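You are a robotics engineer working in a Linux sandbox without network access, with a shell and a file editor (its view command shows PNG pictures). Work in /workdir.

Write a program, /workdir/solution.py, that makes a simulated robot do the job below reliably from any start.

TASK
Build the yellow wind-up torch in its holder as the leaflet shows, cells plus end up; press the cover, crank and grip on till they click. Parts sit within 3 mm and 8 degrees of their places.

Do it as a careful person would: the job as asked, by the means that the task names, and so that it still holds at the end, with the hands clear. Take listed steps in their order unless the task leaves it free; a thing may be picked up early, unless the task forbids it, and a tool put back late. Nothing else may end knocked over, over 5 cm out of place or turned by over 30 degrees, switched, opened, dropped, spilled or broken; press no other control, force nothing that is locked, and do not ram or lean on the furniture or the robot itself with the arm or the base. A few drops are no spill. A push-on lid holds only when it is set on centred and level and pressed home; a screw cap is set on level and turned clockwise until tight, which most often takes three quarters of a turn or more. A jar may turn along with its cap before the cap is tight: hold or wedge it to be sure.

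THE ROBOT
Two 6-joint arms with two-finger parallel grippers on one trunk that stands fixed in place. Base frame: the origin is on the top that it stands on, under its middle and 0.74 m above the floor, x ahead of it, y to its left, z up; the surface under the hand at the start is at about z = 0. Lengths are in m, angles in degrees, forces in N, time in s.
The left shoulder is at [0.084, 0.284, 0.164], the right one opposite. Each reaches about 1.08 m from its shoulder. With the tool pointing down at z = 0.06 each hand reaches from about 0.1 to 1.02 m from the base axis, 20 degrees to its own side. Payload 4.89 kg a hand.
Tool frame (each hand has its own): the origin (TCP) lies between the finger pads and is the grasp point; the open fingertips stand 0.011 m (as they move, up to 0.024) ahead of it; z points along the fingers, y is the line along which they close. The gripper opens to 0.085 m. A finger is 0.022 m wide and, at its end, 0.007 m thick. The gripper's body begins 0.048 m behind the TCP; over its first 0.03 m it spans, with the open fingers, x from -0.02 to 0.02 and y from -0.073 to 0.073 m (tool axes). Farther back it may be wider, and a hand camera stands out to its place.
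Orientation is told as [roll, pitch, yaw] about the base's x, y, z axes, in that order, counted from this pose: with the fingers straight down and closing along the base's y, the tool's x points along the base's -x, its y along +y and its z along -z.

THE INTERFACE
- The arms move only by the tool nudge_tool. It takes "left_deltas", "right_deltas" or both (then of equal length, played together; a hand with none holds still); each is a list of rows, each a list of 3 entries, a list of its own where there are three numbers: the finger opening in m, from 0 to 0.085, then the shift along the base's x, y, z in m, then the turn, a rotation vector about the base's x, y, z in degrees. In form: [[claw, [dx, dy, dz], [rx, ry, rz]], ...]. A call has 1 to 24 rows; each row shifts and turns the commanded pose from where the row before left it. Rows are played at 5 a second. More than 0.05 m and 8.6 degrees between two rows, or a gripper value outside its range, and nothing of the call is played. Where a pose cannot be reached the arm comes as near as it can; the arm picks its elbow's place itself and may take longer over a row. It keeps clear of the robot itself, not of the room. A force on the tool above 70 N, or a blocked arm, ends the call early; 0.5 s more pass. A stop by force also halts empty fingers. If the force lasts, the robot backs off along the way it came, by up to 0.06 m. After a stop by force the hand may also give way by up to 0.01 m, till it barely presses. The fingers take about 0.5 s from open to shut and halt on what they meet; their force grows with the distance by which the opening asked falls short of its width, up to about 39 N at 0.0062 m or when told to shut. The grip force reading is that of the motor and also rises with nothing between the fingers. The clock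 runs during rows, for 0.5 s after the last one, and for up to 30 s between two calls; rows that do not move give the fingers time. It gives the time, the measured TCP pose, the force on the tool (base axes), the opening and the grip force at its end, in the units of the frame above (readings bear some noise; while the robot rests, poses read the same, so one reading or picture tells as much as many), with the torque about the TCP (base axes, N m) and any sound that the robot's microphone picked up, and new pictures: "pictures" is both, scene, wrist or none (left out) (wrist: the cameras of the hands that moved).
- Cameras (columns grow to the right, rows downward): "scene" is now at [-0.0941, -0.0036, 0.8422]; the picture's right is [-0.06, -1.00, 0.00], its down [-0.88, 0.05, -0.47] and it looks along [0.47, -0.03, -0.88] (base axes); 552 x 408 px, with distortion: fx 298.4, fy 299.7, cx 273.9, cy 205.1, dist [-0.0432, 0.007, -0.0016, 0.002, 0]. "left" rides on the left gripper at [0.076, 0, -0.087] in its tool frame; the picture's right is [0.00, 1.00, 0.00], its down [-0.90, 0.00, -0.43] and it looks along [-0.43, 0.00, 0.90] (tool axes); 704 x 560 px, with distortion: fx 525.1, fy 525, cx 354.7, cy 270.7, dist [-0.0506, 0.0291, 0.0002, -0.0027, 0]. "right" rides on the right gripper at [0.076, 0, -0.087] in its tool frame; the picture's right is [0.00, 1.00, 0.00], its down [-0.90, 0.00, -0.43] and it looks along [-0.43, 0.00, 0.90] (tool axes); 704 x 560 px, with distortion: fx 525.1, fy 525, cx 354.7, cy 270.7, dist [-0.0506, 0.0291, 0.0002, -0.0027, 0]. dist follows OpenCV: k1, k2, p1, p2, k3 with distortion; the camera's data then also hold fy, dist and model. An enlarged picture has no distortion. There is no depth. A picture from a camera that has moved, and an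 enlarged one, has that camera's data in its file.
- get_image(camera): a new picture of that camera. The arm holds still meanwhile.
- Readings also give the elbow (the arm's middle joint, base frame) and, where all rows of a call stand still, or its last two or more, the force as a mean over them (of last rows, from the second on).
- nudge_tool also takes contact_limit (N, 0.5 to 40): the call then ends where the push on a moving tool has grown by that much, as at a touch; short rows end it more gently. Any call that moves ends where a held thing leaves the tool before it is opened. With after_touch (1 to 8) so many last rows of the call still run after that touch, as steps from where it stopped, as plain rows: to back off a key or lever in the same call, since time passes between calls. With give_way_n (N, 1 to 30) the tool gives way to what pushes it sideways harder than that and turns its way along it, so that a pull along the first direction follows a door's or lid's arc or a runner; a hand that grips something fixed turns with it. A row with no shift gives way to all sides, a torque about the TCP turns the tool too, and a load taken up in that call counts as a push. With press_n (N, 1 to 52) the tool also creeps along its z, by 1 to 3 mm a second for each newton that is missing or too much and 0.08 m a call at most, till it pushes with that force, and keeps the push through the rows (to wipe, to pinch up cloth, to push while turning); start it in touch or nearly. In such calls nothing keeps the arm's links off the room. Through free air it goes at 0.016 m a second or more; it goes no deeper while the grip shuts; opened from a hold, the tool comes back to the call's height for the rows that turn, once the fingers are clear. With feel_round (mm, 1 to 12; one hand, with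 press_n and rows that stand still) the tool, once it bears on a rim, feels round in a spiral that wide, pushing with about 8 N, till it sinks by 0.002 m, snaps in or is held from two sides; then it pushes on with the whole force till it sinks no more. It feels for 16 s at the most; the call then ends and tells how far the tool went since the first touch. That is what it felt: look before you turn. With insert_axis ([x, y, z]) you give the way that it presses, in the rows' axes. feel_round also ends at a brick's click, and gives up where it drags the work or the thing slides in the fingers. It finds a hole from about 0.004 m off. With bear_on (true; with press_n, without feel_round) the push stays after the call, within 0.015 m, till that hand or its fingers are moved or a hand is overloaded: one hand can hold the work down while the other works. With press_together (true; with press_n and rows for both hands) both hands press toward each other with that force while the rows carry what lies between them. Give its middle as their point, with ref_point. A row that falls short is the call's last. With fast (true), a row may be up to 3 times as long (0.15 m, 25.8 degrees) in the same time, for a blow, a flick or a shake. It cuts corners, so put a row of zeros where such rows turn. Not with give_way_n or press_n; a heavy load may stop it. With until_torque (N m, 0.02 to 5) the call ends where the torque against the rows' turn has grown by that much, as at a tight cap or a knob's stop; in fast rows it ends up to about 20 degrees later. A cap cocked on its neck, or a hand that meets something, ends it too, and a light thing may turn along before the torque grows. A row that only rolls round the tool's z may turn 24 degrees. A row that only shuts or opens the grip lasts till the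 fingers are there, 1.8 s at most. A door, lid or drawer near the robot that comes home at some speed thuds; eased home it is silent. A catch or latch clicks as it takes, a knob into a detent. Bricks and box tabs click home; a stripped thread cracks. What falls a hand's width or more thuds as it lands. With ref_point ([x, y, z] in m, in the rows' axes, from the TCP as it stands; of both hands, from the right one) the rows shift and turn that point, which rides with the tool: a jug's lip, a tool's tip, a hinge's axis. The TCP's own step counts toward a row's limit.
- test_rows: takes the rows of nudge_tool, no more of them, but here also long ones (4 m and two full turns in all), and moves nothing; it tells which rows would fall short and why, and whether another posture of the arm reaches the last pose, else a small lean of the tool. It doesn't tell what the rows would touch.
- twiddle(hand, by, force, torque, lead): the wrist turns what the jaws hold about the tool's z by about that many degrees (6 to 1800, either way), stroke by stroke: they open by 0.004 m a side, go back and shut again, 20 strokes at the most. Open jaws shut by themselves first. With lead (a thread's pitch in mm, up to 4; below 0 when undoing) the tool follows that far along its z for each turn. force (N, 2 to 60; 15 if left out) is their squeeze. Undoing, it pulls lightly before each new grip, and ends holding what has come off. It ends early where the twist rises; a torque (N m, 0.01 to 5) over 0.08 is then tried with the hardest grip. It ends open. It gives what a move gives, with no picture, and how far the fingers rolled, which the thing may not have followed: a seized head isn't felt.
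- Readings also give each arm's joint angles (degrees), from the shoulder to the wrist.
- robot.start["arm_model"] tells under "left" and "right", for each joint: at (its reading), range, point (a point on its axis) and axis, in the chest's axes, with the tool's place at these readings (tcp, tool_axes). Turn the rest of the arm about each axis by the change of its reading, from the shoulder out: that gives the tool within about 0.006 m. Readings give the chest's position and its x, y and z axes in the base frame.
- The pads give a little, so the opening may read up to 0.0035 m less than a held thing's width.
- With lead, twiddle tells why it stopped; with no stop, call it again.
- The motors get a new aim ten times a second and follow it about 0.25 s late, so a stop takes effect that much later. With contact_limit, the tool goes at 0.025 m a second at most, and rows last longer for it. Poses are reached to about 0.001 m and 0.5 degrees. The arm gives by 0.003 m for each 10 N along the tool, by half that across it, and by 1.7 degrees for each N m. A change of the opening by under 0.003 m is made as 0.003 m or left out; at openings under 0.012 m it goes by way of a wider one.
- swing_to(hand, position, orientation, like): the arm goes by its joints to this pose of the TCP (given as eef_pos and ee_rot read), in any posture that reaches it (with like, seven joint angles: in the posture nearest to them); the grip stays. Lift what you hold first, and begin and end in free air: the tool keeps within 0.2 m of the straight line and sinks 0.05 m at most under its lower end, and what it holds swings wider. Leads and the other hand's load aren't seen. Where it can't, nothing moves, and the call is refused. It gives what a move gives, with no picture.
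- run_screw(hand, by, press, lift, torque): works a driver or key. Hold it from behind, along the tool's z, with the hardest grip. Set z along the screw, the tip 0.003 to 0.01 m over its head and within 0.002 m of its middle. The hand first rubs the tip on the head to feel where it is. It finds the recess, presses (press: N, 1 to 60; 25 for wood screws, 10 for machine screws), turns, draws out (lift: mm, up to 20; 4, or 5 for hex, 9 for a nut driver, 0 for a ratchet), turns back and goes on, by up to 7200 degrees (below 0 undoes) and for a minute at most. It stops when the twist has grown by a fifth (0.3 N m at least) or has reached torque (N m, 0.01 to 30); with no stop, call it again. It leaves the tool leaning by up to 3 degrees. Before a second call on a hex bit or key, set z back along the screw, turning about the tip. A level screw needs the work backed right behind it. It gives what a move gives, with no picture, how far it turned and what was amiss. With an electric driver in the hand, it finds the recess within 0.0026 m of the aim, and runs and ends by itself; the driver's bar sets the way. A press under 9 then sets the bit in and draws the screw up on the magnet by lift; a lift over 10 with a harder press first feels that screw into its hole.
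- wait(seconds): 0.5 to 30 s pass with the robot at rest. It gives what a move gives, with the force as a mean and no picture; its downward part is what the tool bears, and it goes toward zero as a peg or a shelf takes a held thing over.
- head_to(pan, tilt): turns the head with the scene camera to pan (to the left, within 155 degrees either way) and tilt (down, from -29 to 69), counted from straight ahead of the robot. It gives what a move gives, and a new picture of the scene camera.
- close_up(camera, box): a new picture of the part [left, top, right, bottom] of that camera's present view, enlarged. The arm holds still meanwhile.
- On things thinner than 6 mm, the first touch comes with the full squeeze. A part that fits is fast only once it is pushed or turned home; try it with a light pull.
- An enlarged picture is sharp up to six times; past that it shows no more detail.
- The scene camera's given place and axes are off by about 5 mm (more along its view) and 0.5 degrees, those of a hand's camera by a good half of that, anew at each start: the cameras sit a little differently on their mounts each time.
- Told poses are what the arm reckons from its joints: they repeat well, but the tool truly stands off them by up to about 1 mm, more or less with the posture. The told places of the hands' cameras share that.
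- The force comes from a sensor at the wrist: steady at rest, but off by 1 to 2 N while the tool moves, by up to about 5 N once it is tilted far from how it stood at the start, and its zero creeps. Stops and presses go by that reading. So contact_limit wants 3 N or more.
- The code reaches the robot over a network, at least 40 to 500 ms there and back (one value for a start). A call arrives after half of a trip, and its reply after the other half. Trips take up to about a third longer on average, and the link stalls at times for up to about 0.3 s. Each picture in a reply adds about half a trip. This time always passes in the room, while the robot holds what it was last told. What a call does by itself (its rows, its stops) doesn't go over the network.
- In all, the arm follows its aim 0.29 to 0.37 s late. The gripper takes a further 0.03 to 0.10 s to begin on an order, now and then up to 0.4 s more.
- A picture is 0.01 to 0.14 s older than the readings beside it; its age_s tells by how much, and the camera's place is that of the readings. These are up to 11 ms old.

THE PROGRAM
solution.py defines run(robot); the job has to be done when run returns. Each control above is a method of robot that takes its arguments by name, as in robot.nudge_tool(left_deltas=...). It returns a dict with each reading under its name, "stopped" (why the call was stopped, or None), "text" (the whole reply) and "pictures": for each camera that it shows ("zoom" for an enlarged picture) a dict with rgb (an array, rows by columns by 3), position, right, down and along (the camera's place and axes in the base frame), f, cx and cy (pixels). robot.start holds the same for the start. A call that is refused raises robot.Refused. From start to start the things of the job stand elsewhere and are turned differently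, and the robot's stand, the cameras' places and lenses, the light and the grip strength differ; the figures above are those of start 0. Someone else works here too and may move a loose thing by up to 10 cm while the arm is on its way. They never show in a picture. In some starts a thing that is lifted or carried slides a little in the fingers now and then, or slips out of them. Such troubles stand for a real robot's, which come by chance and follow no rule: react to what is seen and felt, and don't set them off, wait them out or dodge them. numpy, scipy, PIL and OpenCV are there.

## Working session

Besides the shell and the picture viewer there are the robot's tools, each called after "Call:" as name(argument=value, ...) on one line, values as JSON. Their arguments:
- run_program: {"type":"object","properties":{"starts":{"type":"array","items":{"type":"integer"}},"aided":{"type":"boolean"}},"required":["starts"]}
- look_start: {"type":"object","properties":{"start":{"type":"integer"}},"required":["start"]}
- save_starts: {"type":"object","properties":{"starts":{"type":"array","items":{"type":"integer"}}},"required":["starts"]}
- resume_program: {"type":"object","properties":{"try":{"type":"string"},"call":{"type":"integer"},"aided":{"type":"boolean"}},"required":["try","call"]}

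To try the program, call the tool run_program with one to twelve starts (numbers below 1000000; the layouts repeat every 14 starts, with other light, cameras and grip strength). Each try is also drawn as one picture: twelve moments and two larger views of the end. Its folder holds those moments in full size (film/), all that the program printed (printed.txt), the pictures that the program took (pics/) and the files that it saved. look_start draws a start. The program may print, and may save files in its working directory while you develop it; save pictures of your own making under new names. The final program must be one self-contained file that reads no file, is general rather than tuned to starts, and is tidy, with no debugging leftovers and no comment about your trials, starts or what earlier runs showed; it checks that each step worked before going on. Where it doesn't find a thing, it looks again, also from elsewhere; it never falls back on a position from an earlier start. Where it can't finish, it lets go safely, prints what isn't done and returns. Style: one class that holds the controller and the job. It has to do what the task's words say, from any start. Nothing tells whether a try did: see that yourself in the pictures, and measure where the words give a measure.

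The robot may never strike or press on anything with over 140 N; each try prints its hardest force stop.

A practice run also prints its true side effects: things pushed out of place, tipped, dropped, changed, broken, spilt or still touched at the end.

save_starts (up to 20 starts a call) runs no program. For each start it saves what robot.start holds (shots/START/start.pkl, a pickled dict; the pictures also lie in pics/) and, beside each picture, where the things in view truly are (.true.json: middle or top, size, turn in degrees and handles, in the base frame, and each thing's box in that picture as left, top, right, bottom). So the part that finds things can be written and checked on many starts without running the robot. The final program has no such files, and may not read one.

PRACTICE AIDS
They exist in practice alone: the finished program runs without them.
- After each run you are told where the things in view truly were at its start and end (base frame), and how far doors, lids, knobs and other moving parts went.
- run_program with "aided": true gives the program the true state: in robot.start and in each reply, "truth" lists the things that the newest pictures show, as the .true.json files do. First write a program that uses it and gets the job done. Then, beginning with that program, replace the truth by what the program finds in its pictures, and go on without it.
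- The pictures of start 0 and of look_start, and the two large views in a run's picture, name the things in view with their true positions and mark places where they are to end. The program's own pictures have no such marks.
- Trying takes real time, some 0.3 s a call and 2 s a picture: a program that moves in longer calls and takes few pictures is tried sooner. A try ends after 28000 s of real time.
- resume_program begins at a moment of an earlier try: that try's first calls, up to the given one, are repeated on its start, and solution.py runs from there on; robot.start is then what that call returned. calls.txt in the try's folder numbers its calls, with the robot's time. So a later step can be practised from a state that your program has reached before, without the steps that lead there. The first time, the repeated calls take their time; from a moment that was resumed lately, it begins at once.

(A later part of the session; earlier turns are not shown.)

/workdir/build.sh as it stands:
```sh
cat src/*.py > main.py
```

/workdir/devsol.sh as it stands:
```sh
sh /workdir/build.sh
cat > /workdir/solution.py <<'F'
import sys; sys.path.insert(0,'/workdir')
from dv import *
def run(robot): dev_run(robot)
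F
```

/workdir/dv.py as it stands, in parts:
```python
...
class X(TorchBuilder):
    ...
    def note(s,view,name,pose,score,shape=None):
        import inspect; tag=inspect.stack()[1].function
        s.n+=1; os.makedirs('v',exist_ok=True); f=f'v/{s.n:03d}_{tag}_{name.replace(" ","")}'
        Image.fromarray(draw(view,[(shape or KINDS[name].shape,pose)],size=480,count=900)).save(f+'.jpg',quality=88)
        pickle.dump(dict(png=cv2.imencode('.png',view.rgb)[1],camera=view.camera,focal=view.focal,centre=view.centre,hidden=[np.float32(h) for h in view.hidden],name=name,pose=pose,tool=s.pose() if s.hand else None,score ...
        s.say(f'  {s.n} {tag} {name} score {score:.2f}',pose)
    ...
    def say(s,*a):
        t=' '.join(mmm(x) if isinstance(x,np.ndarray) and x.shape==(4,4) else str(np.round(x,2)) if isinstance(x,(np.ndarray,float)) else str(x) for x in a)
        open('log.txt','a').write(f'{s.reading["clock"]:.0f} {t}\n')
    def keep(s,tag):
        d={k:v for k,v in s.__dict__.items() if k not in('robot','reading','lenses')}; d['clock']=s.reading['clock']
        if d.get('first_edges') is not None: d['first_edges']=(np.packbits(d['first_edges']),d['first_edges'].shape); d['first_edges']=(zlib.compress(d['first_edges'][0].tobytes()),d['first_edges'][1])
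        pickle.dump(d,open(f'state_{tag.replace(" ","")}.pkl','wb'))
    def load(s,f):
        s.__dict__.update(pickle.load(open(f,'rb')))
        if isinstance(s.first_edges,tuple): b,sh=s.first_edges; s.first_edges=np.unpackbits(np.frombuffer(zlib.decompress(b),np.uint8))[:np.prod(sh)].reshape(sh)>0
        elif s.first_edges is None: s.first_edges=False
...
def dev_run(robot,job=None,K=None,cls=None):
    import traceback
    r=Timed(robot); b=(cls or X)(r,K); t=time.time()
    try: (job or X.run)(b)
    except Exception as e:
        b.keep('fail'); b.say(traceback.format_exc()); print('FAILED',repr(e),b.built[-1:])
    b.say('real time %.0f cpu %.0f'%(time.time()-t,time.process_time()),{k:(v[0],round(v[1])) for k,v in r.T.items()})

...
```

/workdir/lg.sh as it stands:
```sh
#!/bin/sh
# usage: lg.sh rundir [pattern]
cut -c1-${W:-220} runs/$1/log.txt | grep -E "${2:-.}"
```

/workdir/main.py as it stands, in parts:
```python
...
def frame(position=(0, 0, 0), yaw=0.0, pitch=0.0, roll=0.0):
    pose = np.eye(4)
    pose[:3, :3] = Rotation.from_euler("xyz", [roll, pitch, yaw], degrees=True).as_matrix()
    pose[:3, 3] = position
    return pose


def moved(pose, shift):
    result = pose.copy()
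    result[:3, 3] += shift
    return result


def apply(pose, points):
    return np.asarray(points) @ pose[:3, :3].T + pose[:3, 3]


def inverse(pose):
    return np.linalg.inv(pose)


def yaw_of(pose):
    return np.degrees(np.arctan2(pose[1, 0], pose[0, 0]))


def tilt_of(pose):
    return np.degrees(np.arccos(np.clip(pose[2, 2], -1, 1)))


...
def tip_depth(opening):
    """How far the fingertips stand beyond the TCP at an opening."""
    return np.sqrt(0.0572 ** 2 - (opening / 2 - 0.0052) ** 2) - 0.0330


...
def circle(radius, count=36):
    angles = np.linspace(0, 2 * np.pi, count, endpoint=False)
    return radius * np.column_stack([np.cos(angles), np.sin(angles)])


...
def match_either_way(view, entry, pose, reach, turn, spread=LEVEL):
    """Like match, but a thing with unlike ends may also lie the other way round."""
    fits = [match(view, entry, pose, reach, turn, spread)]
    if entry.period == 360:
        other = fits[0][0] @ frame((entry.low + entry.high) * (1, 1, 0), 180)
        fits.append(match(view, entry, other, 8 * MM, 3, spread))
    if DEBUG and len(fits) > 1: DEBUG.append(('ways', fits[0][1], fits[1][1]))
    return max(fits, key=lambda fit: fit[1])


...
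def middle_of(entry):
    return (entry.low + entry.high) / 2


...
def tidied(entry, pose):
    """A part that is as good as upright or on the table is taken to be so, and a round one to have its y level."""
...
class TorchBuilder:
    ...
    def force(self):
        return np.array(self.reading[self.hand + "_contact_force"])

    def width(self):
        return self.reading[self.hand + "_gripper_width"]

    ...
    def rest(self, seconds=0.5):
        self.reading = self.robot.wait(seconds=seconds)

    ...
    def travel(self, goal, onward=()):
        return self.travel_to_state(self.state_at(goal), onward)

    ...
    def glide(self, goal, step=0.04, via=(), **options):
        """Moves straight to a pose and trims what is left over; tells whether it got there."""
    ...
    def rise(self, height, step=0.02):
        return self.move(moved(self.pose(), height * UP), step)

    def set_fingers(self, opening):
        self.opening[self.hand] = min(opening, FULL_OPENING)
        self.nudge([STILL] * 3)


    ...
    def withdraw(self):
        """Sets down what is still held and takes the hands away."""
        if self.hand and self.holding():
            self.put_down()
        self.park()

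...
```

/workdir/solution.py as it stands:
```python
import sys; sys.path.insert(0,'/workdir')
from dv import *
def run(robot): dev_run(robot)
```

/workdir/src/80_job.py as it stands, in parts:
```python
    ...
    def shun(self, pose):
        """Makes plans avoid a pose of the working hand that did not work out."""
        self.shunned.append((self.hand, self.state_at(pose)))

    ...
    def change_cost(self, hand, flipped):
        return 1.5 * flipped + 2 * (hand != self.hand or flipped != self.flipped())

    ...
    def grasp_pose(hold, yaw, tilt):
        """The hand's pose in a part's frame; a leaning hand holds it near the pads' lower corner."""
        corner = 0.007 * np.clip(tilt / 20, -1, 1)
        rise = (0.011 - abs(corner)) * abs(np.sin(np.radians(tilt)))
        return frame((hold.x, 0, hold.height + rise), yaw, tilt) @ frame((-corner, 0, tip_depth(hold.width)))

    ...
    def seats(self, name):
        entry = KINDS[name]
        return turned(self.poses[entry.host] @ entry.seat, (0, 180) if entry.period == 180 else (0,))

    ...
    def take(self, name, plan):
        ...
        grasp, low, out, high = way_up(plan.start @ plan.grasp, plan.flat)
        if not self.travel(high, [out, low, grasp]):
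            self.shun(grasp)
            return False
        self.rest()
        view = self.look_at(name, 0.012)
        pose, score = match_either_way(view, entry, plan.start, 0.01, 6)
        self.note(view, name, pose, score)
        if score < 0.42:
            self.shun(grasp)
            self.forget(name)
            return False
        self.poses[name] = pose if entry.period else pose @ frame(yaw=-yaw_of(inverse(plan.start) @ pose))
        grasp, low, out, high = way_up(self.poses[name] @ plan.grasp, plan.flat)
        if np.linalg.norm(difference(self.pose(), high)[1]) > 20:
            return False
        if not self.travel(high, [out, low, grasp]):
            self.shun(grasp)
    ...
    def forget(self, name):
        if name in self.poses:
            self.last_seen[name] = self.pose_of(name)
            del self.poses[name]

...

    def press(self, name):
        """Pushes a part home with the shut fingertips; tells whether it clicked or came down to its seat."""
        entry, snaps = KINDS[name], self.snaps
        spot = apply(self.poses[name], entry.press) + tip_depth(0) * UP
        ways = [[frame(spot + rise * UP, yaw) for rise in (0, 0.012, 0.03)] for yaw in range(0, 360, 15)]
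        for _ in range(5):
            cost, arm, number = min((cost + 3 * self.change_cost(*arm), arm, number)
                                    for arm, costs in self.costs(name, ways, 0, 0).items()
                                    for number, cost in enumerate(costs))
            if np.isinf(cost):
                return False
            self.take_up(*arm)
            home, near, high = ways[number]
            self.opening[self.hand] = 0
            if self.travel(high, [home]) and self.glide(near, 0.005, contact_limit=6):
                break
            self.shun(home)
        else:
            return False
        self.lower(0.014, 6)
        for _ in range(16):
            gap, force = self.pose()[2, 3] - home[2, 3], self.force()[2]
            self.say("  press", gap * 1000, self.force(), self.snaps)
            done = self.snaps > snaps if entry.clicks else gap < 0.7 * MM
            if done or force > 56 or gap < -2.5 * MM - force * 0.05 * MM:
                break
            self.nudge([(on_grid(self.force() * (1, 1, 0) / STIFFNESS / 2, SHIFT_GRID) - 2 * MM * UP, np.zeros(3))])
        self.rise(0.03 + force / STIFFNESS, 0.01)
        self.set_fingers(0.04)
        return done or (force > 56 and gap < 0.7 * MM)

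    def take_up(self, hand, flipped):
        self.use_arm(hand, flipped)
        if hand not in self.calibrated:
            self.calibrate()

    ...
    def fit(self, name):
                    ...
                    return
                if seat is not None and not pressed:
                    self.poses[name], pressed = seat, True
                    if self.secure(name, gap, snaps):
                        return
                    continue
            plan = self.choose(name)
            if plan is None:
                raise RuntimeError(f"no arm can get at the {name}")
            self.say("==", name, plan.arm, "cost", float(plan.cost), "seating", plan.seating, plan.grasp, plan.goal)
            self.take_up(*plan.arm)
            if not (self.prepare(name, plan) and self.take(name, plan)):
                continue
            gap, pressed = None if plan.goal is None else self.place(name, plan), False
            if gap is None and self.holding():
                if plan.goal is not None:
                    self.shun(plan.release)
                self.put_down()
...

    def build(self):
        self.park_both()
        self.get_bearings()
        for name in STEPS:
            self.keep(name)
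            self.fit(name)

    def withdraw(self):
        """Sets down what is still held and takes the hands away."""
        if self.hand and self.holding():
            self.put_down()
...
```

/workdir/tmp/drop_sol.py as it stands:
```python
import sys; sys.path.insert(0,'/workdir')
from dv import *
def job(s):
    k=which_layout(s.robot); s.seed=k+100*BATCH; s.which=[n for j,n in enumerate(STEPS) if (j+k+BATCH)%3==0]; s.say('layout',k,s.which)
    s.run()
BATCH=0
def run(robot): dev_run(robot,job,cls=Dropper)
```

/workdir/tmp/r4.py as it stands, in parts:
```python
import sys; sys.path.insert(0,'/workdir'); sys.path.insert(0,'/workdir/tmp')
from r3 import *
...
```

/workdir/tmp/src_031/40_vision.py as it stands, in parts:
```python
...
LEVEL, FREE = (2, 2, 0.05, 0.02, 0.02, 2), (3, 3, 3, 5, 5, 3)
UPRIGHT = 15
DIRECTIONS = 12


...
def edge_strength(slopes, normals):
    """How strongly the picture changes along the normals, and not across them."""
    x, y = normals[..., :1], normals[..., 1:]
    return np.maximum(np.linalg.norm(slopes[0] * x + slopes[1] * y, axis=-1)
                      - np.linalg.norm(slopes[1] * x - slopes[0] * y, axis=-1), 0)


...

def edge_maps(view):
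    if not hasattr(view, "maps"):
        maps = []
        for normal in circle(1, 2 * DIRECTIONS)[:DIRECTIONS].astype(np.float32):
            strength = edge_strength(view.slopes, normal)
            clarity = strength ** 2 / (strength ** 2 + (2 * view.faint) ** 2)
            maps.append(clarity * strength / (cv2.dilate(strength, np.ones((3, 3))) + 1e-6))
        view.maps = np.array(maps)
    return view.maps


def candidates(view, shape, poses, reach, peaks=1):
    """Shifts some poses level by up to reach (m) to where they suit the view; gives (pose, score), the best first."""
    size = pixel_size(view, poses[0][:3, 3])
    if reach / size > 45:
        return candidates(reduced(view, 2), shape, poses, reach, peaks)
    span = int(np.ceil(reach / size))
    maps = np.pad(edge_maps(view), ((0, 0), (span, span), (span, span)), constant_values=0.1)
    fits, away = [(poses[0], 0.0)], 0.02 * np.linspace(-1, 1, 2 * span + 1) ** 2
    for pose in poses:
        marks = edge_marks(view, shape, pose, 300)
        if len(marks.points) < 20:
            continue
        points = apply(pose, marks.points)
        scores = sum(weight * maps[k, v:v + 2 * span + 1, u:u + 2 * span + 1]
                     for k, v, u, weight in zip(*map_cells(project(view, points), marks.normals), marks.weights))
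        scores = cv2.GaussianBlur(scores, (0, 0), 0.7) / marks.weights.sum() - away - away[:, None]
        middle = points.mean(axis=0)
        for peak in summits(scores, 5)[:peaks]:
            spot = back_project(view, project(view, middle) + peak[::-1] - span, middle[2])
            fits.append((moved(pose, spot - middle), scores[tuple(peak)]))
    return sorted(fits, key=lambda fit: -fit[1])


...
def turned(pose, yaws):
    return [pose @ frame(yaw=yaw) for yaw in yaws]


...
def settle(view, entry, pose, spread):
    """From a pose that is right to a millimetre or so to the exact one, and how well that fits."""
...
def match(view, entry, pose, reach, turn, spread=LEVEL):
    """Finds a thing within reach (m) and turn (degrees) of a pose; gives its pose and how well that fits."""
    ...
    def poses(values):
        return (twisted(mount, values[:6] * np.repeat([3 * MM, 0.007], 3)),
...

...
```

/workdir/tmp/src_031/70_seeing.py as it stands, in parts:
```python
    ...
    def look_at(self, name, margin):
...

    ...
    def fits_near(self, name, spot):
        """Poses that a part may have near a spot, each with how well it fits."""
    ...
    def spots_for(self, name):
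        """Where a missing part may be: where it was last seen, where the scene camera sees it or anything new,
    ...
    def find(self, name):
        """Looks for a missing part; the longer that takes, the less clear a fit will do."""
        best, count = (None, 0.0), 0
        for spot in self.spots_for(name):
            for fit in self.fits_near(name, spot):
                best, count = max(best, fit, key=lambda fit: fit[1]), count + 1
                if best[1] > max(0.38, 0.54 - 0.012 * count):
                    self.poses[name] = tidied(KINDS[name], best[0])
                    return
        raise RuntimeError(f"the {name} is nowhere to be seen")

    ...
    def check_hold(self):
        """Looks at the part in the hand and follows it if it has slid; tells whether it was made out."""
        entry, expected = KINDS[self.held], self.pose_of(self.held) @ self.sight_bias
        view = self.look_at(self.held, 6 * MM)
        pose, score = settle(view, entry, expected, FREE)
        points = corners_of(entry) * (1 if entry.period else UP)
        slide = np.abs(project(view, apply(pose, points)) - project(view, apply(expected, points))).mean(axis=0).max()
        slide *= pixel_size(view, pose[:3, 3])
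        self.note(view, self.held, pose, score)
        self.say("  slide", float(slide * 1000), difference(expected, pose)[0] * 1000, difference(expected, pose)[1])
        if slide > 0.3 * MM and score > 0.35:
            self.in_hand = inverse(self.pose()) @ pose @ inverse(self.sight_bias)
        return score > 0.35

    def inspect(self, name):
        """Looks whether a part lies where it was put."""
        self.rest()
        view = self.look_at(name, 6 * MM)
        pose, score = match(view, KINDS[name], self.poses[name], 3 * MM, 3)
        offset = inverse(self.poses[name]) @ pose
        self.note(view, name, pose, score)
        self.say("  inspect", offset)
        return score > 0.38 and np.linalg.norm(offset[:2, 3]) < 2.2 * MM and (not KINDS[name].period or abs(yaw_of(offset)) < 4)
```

```bash
cd /workdir && cp -r src tmp/src_032 && python - <<'E'
import re
def sub(f,a,b):
    s=open(f).read(); assert s.count(a)==1,(f,a,s.count(a)); open(f,'w').write(s.replace(a,b))
V='src/40_vision.py'; S='src/70_seeing.py'; J='src/80_job.py'
sub(V,'DIRECTIONS = 12\n','DIRECTIONS, RIM = 12, 46\n')
sub(V,'''def edge_maps(view):
    if not hasattr(view, "maps"):
        maps = []
        for normal in circle(1, 2 * DIRECTIONS)[:DIRECTIONS].astype(np.float32):
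            strength = edge_strength(view.slopes, normal)
            clarity = strength ** 2 / (strength ** 2 + (2 * view.faint) ** 2)
            maps.append(clarity * strength / (cv2.dilate(strength, np.ones((3, 3))) + 1e-6))
        view.maps = np.array(maps)
    return view.maps
''','''def edge_maps(view, margin=0):
    """For each direction, how clear an edge each pixel shows; with a margin of some pixels round the picture."""
    if not hasattr(view, "maps"):
        view.maps = np.full((DIRECTIONS, *np.add(view.rgb.shape[:2], 2 * RIM)), 0.1, np.float32)
        for layer, normal in zip(view.maps[:, RIM:-RIM, RIM:-RIM], np.float32(circle(1, 2 * DIRECTIONS))):
            strength = edge_strength(view.slopes, normal)
            clarity = strength ** 2 / (strength ** 2 + (2 * view.faint) ** 2)
            layer[:] = clarity * strength / (cv2.dilate(strength, np.ones((3, 3))) + 1e-6)
    return view.maps[:, RIM - margin:margin - RIM, RIM - margin:margin - RIM]
''')
sub(V,'    if reach / size > 45:\n','    if reach / size > RIM - 1:\n')
sub(V,'    maps = np.pad(edge_maps(view), ((0, 0), (span, span), (span, span)), constant_values=0.1)\n','    maps = edge_maps(view, span)\n')
sub(V,'''"""Like match, but a thing with unlike ends may also lie the other way round."""''','''"""Like match, but an upright thing with unlike ends may also stand the other way round."""''')
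sub(V,'    if entry.period == 360:\n        other','    if entry.period == 360 and tilt_of(pose) < UPRIGHT:\n        other')
sub(S,'''        pose, score = settle(view, entry, expected, FREE)
        points =''','''        pose, score = settle(view, entry, expected, FREE)
        if score < 0.58:
            lower = [settle(view, entry, moved(expected, -drop * MM * UP), FREE) for drop in (2, 4, 6)]
            pose, score = max([(pose, score), *(fit for fit in lower if fit[1] > score + 0.06)], key=lambda fit: fit[1])
        points =''')
sub(S,'return score > 0.38 and np.linalg','return score > 0.47 and np.linalg')
sub(S,'''        best, count = (None, 0.0), 0
        for spot in self.spots_for(name):
            for fit in self.fits_near(name, spot):
                best, count = max(best, fit, key=lambda fit: fit[1]), count + 1
                if best[1] > max(0.38, 0.54 - 0.012 * count):
                    self.poses[name] = tidied(KINDS[name], best[0])
                    return
''','''        entry, best, count = KINDS[name], (None, 0.0), 0
        for spot in self.spots_for(name):
            for fit in self.fits_near(name, spot):
                if fit[1] > 0.38 and entry.large and np.linalg.norm(apply(fit[0], middle_of(entry)) - spot) > 0.03:
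                    fit = next(self.fits_near(name, apply(fit[0], middle_of(entry))), fit)
                best, count = max(best, fit, key=lambda fit: fit[1]), count + 1
                if best[1] > max(0.38, 0.54 - 0.012 * count):
                    self.poses[name] = tidied(entry, best[0])
                    return
''')
sub(J,'        if score < 0.42:\n','        if score < (0.42 if name in self.last_seen else 0.52):\n')
sub(J,'''    def press(self, name):
        """Pushes a part home with the shut fingertips; tells whether it clicked or came down to its seat."""
        entry, snaps = KINDS[name], self.snaps
        spot = apply(self.poses[name], entry.press) + tip_depth(0) * UP
        ways = [[frame(spot + rise * UP, yaw) for rise in (0, 0.012, 0.03)] for yaw in range(0, 360, 15)]
        for _ in range(5):
            cost, arm, number = min((cost + 3 * self.change_cost(*arm), arm, number)
                                    for arm, costs in self.costs(name, ways, 0, 0).items()
                                    for number, cost in enumerate(costs))
            if np.isinf(cost):
                return False
            self.take_up(*arm)
            home, near, high = ways[number]
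            self.opening[self.hand] = 0
            if self.travel(high, [home]) and self.glide(near, 0.005, contact_limit=6):
                break
            self.shun(home)
        else:
            return False
        self.lower(0.014, 6)
''','''    def approach(self, name, goals, opening):
        """Brings an empty hand to just above the handiest of some poses at a part; gives that pose, or None."""
        ways = [[moved(goal, rise * UP) for rise in (0, 0.012, 0.03)] for goal in goals]
        for _ in range(5):
            cost, arm, number = min((cost + 3 * self.change_cost(*arm), arm, number)
                                    for arm, costs in self.costs(name, ways, opening, opening).items()
                                    for number, cost in enumerate(costs))
            if np.isinf(cost):
                break
            self.take_up(*arm)
            goal, near, high = ways[number]
            self.opening[self.hand] = opening
            if self.travel(high, [goal]) and self.glide(near, 0.005, contact_limit=6):
                return goal
            self.shun(goal)
        return None

    def press(self, name):
        """Pushes a part home with the shut fingertips; tells whether it clicked or came down to its seat."""
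        entry, snaps = KINDS[name], self.snaps
        spot = apply(self.poses[name], entry.press) + tip_depth(0) * UP
        home = self.approach(name, turned(frame(spot), range(0, 360, 15)), 0)
        if home is None:
            return False
        self.lower(0.014, 6)
''')
sub(J,'done = self.snaps > snaps if entry.clicks else gap < 0.7 * MM\n','done = self.snaps > snaps if entry.clicks else gap < 0.7 * MM and force > 2\n')
sub(J,'''        for _ in range(16):
            if name not in self.poses:''','''        for _ in range(24):
            if name not in self.poses:''')
sub(J,'''                raise RuntimeError(f"no arm can get at the {name}")
''','''                self.say("NO PLAN", name)
                self.forget(name)
                continue
''')
sub(J,'''    def build(self):''','''    def straighten_crank(self):
        """If the crank has swung aside, turns it toward the lens end by shutting the fingers on its grip."""
        seat, grip = self.seats("crank")[0], KINDS["grip"]
        goals = [seat @ grip.seat @ self.grasp_pose(grip.holds[0], yaw + slant, 0) for yaw in (0, 180) for slant in (0, -20, 20)]
        for _ in range(3):
            self.rest()
            view = self.look_at("crank", 0.01)
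            pose, score = match(view, KINDS["crank"], self.poses["crank"], 3 * MM, 15)
            self.note(view, "crank", pose, score)
            self.say("  crank", inverse(seat) @ pose)
            if score > 0.45 and abs(yaw_of(inverse(seat) @ pose)) < 2.5:
                return
            goal = self.approach("grip", goals, 0.036)
            if goal is not None and self.glide(goal, 0.004, contact_limit=6):
                self.set_fingers(grip.holds[0].width - 2 * MM)
                self.say("  straighten", self.width() * 1000, self.force())
                self.set_fingers(0.036)
                self.poses["crank"], self.poses["grip"] = seat, seat @ grip.seat
            self.rise(0.03, 0.01)
        print("The crank may not point straight at the lens end.")

    def build(self):''')
sub(J,'''            self.fit(name)

''','''            self.fit(name)
        self.keep("end")
        self.straighten_crank()

''')
E
sh devsol.sh; cat rs.py; ls runs/031_start78; ./lg.sh 031_start78 | tail -40
```

```text
import sys,pickle
sys.path.insert(0,'/workdir')
from dv import *
# rs.py run state -> call number
d=pickle.load(open(f'/workdir/runs/{sys.argv[1]}/state_{sys.argv[2]}.pkl','rb'))
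L=[l.split() for l in open(f'/workdir/runs/{sys.argv[1]}/calls.txt') if l[0].isdigit() or l.strip()[0].isdigit()]
c=d['clock']; print(c,d['hand'],d['calibrated'],[(l[0],l[1],l[3]) for l in L if abs(float(l[1])-c)<2.5])
for n,p in d['poses'].items():
    if n not in d['built']: print(n,mmm(p))
calls.txt
film
film.png
log.txt
pics
printed.txt
solution.py
state_bluegear.pkl
state_board.pkl
state_button.pkl
state_case.pkl
state_cell1.pkl
state_cell2.pkl
state_cell3.pkl
state_cover.pkl
state_crank.pkl
state_dropcell1.pkl
state_dropcrank.pkl
state_dropdynamo.pkl
state_droplens.pkl
state_dropredgear.pkl
state_dynamo.pkl
state_grip.pkl
state_lens.pkl
state_lostcell1.pkl
state_lostcrank.pkl
state_lostdynamo.pkl
state_lostlens.pkl
state_lostredgear.pkl
state_redgear.pkl
state_reflector.pkl
state_whitegear.pkl
v
1328   159 check_hold crank score 0.71 [170.4 -9.1 67.3 y-91.8 t0.3]
1328   slide 0.25 [ 0.43 -0.04 -0.08] [-0.07 -0.05 -0.75]
1328   room [57.04 64.15] [4.57]
1333   near [-0.1 0.3 11.4 y-0.1 t0.3]
1336   low [1.3 -0.1 -0.9 y-0.1 t0.3] [-1.1 -1.6  4.2]
1337   160 check_hold crank score 0.56 [171.0 -9.8 47.2 y-91.4 t1.1]
1337   slide 0.59 [0.88 0.11 0.36] [ 1.05 -0.1  -1.56]
1337   offset [0.4 0.9 -0.3 y-1.7 t0.9] [-0.8 -1.6  0.3]
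1348 heard None stopped stopped in row 15 (left hand): the force on the tool changed by as much as was asked; the commanded pose now lies on the row's line, as far along as the tool got
1348   press 1.13 [-0.2 -0.3  0.6] 1
1349   press 0.93 [-0.7  0.6  4.6] 1
1350   press 0.63 [-1.1  1.2  9.4] 1
1351   press 0.43 [-1.2  1.6 12.5] 1
1352 heard snap stopped None
1352   press -0.67 [-2.1  4.3 16.2] 2
1355 home True
1355 == grip ('left', False) cost 0.59 seating True [0.0 0.0 28.2 y-70.0 t0.0] [170.4 -39.6 54.0 y-89.9 t0.0]
1359   161 sight_host crank score 0.62 [170.2 -9.7 47.0 y-89.9 t0.0]
1359   host alone [0.6 -0.3 0.0 y3.8 t0.0] 0.62
1359   162 sight_host crank score 0.62 [169.9 -10.3 47.0 y-86.1 t0.0]
1363   163 take grip score 0.92 [108.9 -209.9 0.0 y0.0 t0.0]
1372 width 14.0 [-0.6 -0.5 -0.2]
1372   164 sight_hold grip score 0.77 [109.3 -209.8 0.0 y0.0 t0.0]
1372   in hand [-0.3 0.1 -28.6 y69.8 t0.4] bias [-0.2 0.5 0.6 y0.0 t0.5]
1380   165 check_hold grip score 0.71 [170.0 -39.5 74.2 y-20.1 t0.2]
1380   slide 0.01 [ 0.01 -0.11 -0.13] [-0.05 -0.03 -0.  ]
1380   room [47.58 57.33] [4.43]
1386   near [0.1 0.2 11.6 y66.0 t0.5]
1390   low [0.9 0.9 0.2 y66.0 t0.5] [-0.6  0.6  3.9]
1391   166 check_hold grip score 0.74 [172.9 -40.6 54.9 y-20.1 t1.0]
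1391   slide 0.01 [-0.01 -0.01 -0.03] [ 0.03  0.04 -0.  ]
1391   offset [0.9 1.0 0.3 y66.0 t0.5] [-0.5  0.6  1.7]
1402   press -0.07 [-1. -1.  4.] 2
1403   press -0.37 [-1.2 -0.2  9.1] 2
1404   press -0.57 [-1.3 -0.7 11.7] 2
1405   press -1.07 [-1.9 -0.2 16.4] 2
1406 heard snap stopped None
1406   press -1.87 [-1.9  1.9 20.4] 3
1409 home True
1416 real time 1823 cpu 296 {'swing_to': (34, 46), 'head_to': (3, 4), 'close_up': (188, 130), 'test_rows': (139, 133), 'nudge_tool': (449, 878), 'wait': (120, 86)}Traceback (most recent call last):
  File "<stdin>", line 27, in <module>
  File "<stdin>", line 3, in sub
AssertionError: ('src/40_vision.py', '"""Like match, but a thing with unlike ends may also lie the other way round."""', 0)
```

```bash
cd /workdir && cat > tmp/sub.py <<'E'
import glob
def sub(a,b):
    hits=[f for f in glob.glob('/workdir/src/*.py') if a in open(f).read()]
    assert len(hits)==1,(a[:70],hits)
    s=open(hits[0]).read(); assert s.count(a)==1,(a[:70],s.count(a)); open(hits[0],'w').write(s.replace(a,b))
E
python - <<'E'
import sys; sys.path.insert(0,'/workdir/tmp')
from sub import sub
sub('''"""Like match, but a thing with unlike ends may also lie the other way round."""''','''"""Like match, but an upright thing with unlike ends may also stand the other way round."""''')
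sub('    if entry.period == 360:\n        other','    if entry.period == 360 and tilt_of(pose) < UPRIGHT:\n        other')
sub('''        pose, score = settle(view, entry, expected, FREE)
        points =''','''        pose, score = settle(view, entry, expected, FREE)
        if score < 0.58:
            lower = [settle(view, entry, moved(expected, -drop * MM * UP), FREE) for drop in (2, 4, 6)]
            pose, score = max([(pose, score), *(fit for fit in lower if fit[1] > score + 0.06)], key=lambda fit: fit[1])
        points =''')
sub('return score > 0.38 and np.linalg','return score > 0.47 and np.linalg')
sub('''        best, count = (None, 0.0), 0
        for spot in self.spots_for(name):
            for fit in self.fits_near(name, spot):
                best, count = max(best, fit, key=lambda fit: fit[1]), count + 1
                if best[1] > max(0.38, 0.54 - 0.012 * count):
                    self.poses[name] = tidied(KINDS[name], best[0])
                    return
''','''        entry, best, count = KINDS[name], (None, 0.0), 0
        for spot in self.spots_for(name):
            for fit in self.fits_near(name, spot):
                if fit[1] > 0.38 and entry.large and np.linalg.norm(apply(fit[0], middle_of(entry)) - spot) > 0.03:
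                    fit = next(self.fits_near(name, apply(fit[0], middle_of(entry))), fit)
                best, count = max(best, fit, key=lambda fit: fit[1]), count + 1
                if best[1] > max(0.38, 0.54 - 0.012 * count):
                    self.poses[name] = tidied(entry, best[0])
                    return
''')
sub('        if score < 0.42:\n','        if score < (0.42 if name in self.last_seen else 0.52):\n')
sub('''    def press(self, name):
        """Pushes a part home with the shut fingertips; tells whether it clicked or came down to its seat."""
        entry, snaps = KINDS[name], self.snaps
        spot = apply(self.poses[name], entry.press) + tip_depth(0) * UP
        ways = [[frame(spot + rise * UP, yaw) for rise in (0, 0.012, 0.03)] for yaw in range(0, 360, 15)]
        for _ in range(5):
            cost, arm, number = min((cost + 3 * self.change_cost(*arm), arm, number)
                                    for arm, costs in self.costs(name, ways, 0, 0).items()
                                    for number, cost in enumerate(costs))
            if np.isinf(cost):
                return False
            self.take_up(*arm)
            home, near, high = ways[number]
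            self.opening[self.hand] = 0
            if self.travel(high, [home]) and self.glide(near, 0.005, contact_limit=6):
                break
            self.shun(home)
        else:
            return False
        self.lower(0.014, 6)
''','''    def approach(self, name, goals, opening):
        """Brings an empty hand to just above the handiest of some poses at a part; gives that pose, or None."""
        ways = [[moved(goal, rise * UP) for rise in (0, 0.012, 0.03)] for goal in goals]
        for _ in range(5):
            cost, arm, number = min((cost + 3 * self.change_cost(*arm), arm, number)
                                    for arm, costs in self.costs(name, ways, opening, opening).items()
                                    for number, cost in enumerate(costs))
            if np.isinf(cost):
                break
            self.take_up(*arm)
            goal, near, high = ways[number]
            self.opening[self.hand] = opening
            if self.travel(high, [goal]) and self.glide(near, 0.005, contact_limit=6):
                return goal
            self.shun(goal)
        return None

    def press(self, name):
        """Pushes a part home with the shut fingertips; tells whether it clicked or came down to its seat."""
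        entry, snaps = KINDS[name], self.snaps
        spot = apply(self.poses[name], entry.press) + tip_depth(0) * UP
        home = self.approach(name, turned(frame(spot), range(0, 360, 15)), 0)
        if home is None:
            return False
        self.lower(0.014, 6)
''')
sub('done = self.snaps > snaps if entry.clicks else gap < 0.7 * MM\n','done = self.snaps > snaps if entry.clicks else gap < 0.7 * MM and force > 2\n')
sub('''        for _ in range(16):
            if name not in self.poses:''','''        for _ in range(24):
            if name not in self.poses:''')
sub('''                raise RuntimeError(f"no arm can get at the {name}")
''','''                self.say("NO PLAN", name)
                self.forget(name)
                continue
''')
sub('''    def build(self):''','''    def straighten_crank(self):
        """If the crank has swung aside, turns it toward the lens end by shutting the fingers on its grip."""
        seat, grip = self.seats("crank")[0], KINDS["grip"]
        goals = [seat @ grip.seat @ self.grasp_pose(grip.holds[0], yaw + slant, 0) for yaw in (0, 180) for slant in (0, -20, 20)]
        for _ in range(3):
            self.rest()
            view = self.look_at("crank", 0.01)
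            pose, score = match(view, KINDS["crank"], self.poses["crank"], 3 * MM, 15)
            self.note(view, "crank", pose, score)
            self.say("  crank", inverse(seat) @ pose)
            if score > 0.45 and abs(yaw_of(inverse(seat) @ pose)) < 2.5:
                return
            goal = self.approach("grip", goals, 0.036)
            if goal is not None and self.glide(goal, 0.004, contact_limit=6):
                self.set_fingers(grip.holds[0].width - 2 * MM)
                self.say("  straighten", self.width() * 1000, self.force())
                self.set_fingers(0.036)
                self.poses["crank"], self.poses["grip"] = seat, seat @ grip.seat
            self.rise(0.03, 0.01)
        print("The crank may not point straight at the lens end.")

    def build(self):''')
sub('''            self.fit(name)

''','''            self.fit(name)
        self.keep("end")
        self.straighten_crank()

''')
E
sh devsol.sh; python rs.py 031_start78 grip; cat > tmp/res_sol.py <<'E'
import sys; sys.path.insert(0,'/workdir')
from dv import *
RUN,STATE,K='031_start78','grip',8
def job(s):
    s.load(f'/workdir/runs/{RUN}/state_{STATE}.pkl'); s.rest()
    for name in [n for n in STEPS if n not in s.built]:
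        s.keep(name); s.fit(name)
    s.keep('end'); s.straighten_crank(); s.withdraw()
def run(robot): dev_run(robot,job,K)
E
cp tmp/res_sol.py solution.py
```

```text
1355.1 left {'right', 'left'} [('886', '1353.4', 'nudge_tool'), ('887', '1355.1', 'nudge_tool'), ('888', '1355.6', 'test_rows')]
holder [165.6 -9.9 0.0 y-90.1 t0.0]
rest [1.2 -114.2 -0.0 y71.3 t0.0]
grip [109.5 -210.5 -0.0 y0.0 t0.0]
```

Call:
resume_program(try="031_start78", call=887, aided=true)

```text
start 78: the program ran to its end; ended at 1432 s after 59 calls; force stops 0; side effects: none; picture: runs/032_start78/film.png
truly, at the start (base frame, m): bottom case middle [0.293, 0.26, 0.016], turned -123.0 degrees; short cell middle [0.172, 0.226, 0.009], turned 24.0 degrees; dynamo middle [0.233, 0.145, 0.01], turned -102.0 degrees; white gear middle [-0.004, 0.203, 0.006], turned -101.0 degrees; blue gear middle [0.116, 0.146, 0.006], turned -59.0 degrees; switch board middle [0.007, -0.094, 0.018], turned -109.0 degrees; triple reflector middle [0.261, -0.089, 0.013], turned -82.0 degrees; flat lens middle [-0.006, -0.132, 0.018], turned -109.0 degrees; top cover middle [0.302, -0.205, 0.014], turned -70.0 degrees; crank arm middle [0.116, -0.308, 0.008], turned 1.0 degrees; crank grip middle [0.108, -0.21, 0.008], turned -93.0 degrees; leaflet middle [0.483, -0.071, 0.133], turned -91.0 degrees; gear carton middle [0.53, 0.44, 0.065], turned -87.0 degrees; dynamo carton middle [0.54, -0.41, 0.05], turned -94.0 degrees
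truly, at the end (base frame, m): bottom case middle [0.165, -0.013, 0.024], turned -90.0 degrees; push button middle [0.165, -0.053, 0.042], turned -109.0 degrees; triple reflector middle [0.165, -0.067, 0.024], turned -90.0 degrees; top cover middle [0.165, -0.013, 0.033], turned -90.0 degrees; crank arm middle [0.17, -0.024, 0.054], turned -89.0 degrees; crank grip middle [0.17, -0.041, 0.061], turned -117.0 degrees
truly, parts that move: sample box left front ear turns from 90 (shut) to 0 (open) degrees: -0 at the start, -0 to -0 on the way, -0 at the end
```

```bash
cd /workdir && ./lg.sh 032_start78 | tail -22
```

```text
1382   165 check_hold grip score 0.70 [169.6 -39.9 75.6 y-19.5 t0.2]
1382   slide 0.01 [-0.   -0.01 -0.06] [ 0.1 -0.   0. ]
1382   room [47.55 57.18] [3.61]
1387   near [-0.1 0.0 11.5 y66.6 t0.7]
1390 heard None stopped stopped in row 14 (left hand): the force on the tool changed by as much as was asked; the commanded pose now lies on the row's line, as far along as the tool got
1390   low [0.4 0.1 0.8 y66.6 t0.8] [0.6 0.2 0.9]
1390   166 check_hold grip score 0.71 [171.9 -40.3 55.4 y-19.5 t0.9]
1390   slide 0.01 [0.   0.04 0.03] [ 0.07 -0.02  0.  ]
1390   offset [0.4 0.1 0.8 y66.6 t0.8] [0.6 0.2 0.9]
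1404   press -0.07 [-0.9  0.2  4.1] 2
1405   press -0.47 [-1.2  1.4  9.1] 2
1406   press -0.57 [-1.2  0.8 12. ] 2
1406   press -0.87 [-0.7  1.8 17.1] 2
1407 heard snap stopped None
1407   press -1.97 [-1.5  2.2 20.2] 3
1410 home True
1411   167 straighten_crank crank score 0.70 [170.0 -10.5 47.0 y-85.2 t0.0]
1411   crank [0.9 -0.1 0.0 y4.6 t0.0]
1420   straighten 14.0 [-0.4 -0.4 -0.5]
1424   168 straighten_crank crank score 0.76 [169.7 -10.4 47.0 y-89.3 t0.0]
1424   crank [0.7 -0.3 0.0 y0.6 t0.0]
1432 real time 91 cpu 5 {'wait': (6, 5), 'test_rows': (7, 2), 'nudge_tool': (36, 72), 'close_up': (7, 5), 'swing_to': (3, 4)}
```

```bash
cd /workdir && sed -i 's/^BATCH=.*/BATCH=1/' tmp/drop_sol.py && cp tmp/drop_sol.py solution.py; du -sh runs; df -h . | tail -1
```

```text
7.8G	runs
/dev/vda        252G  9.3G   72G  12% /
```

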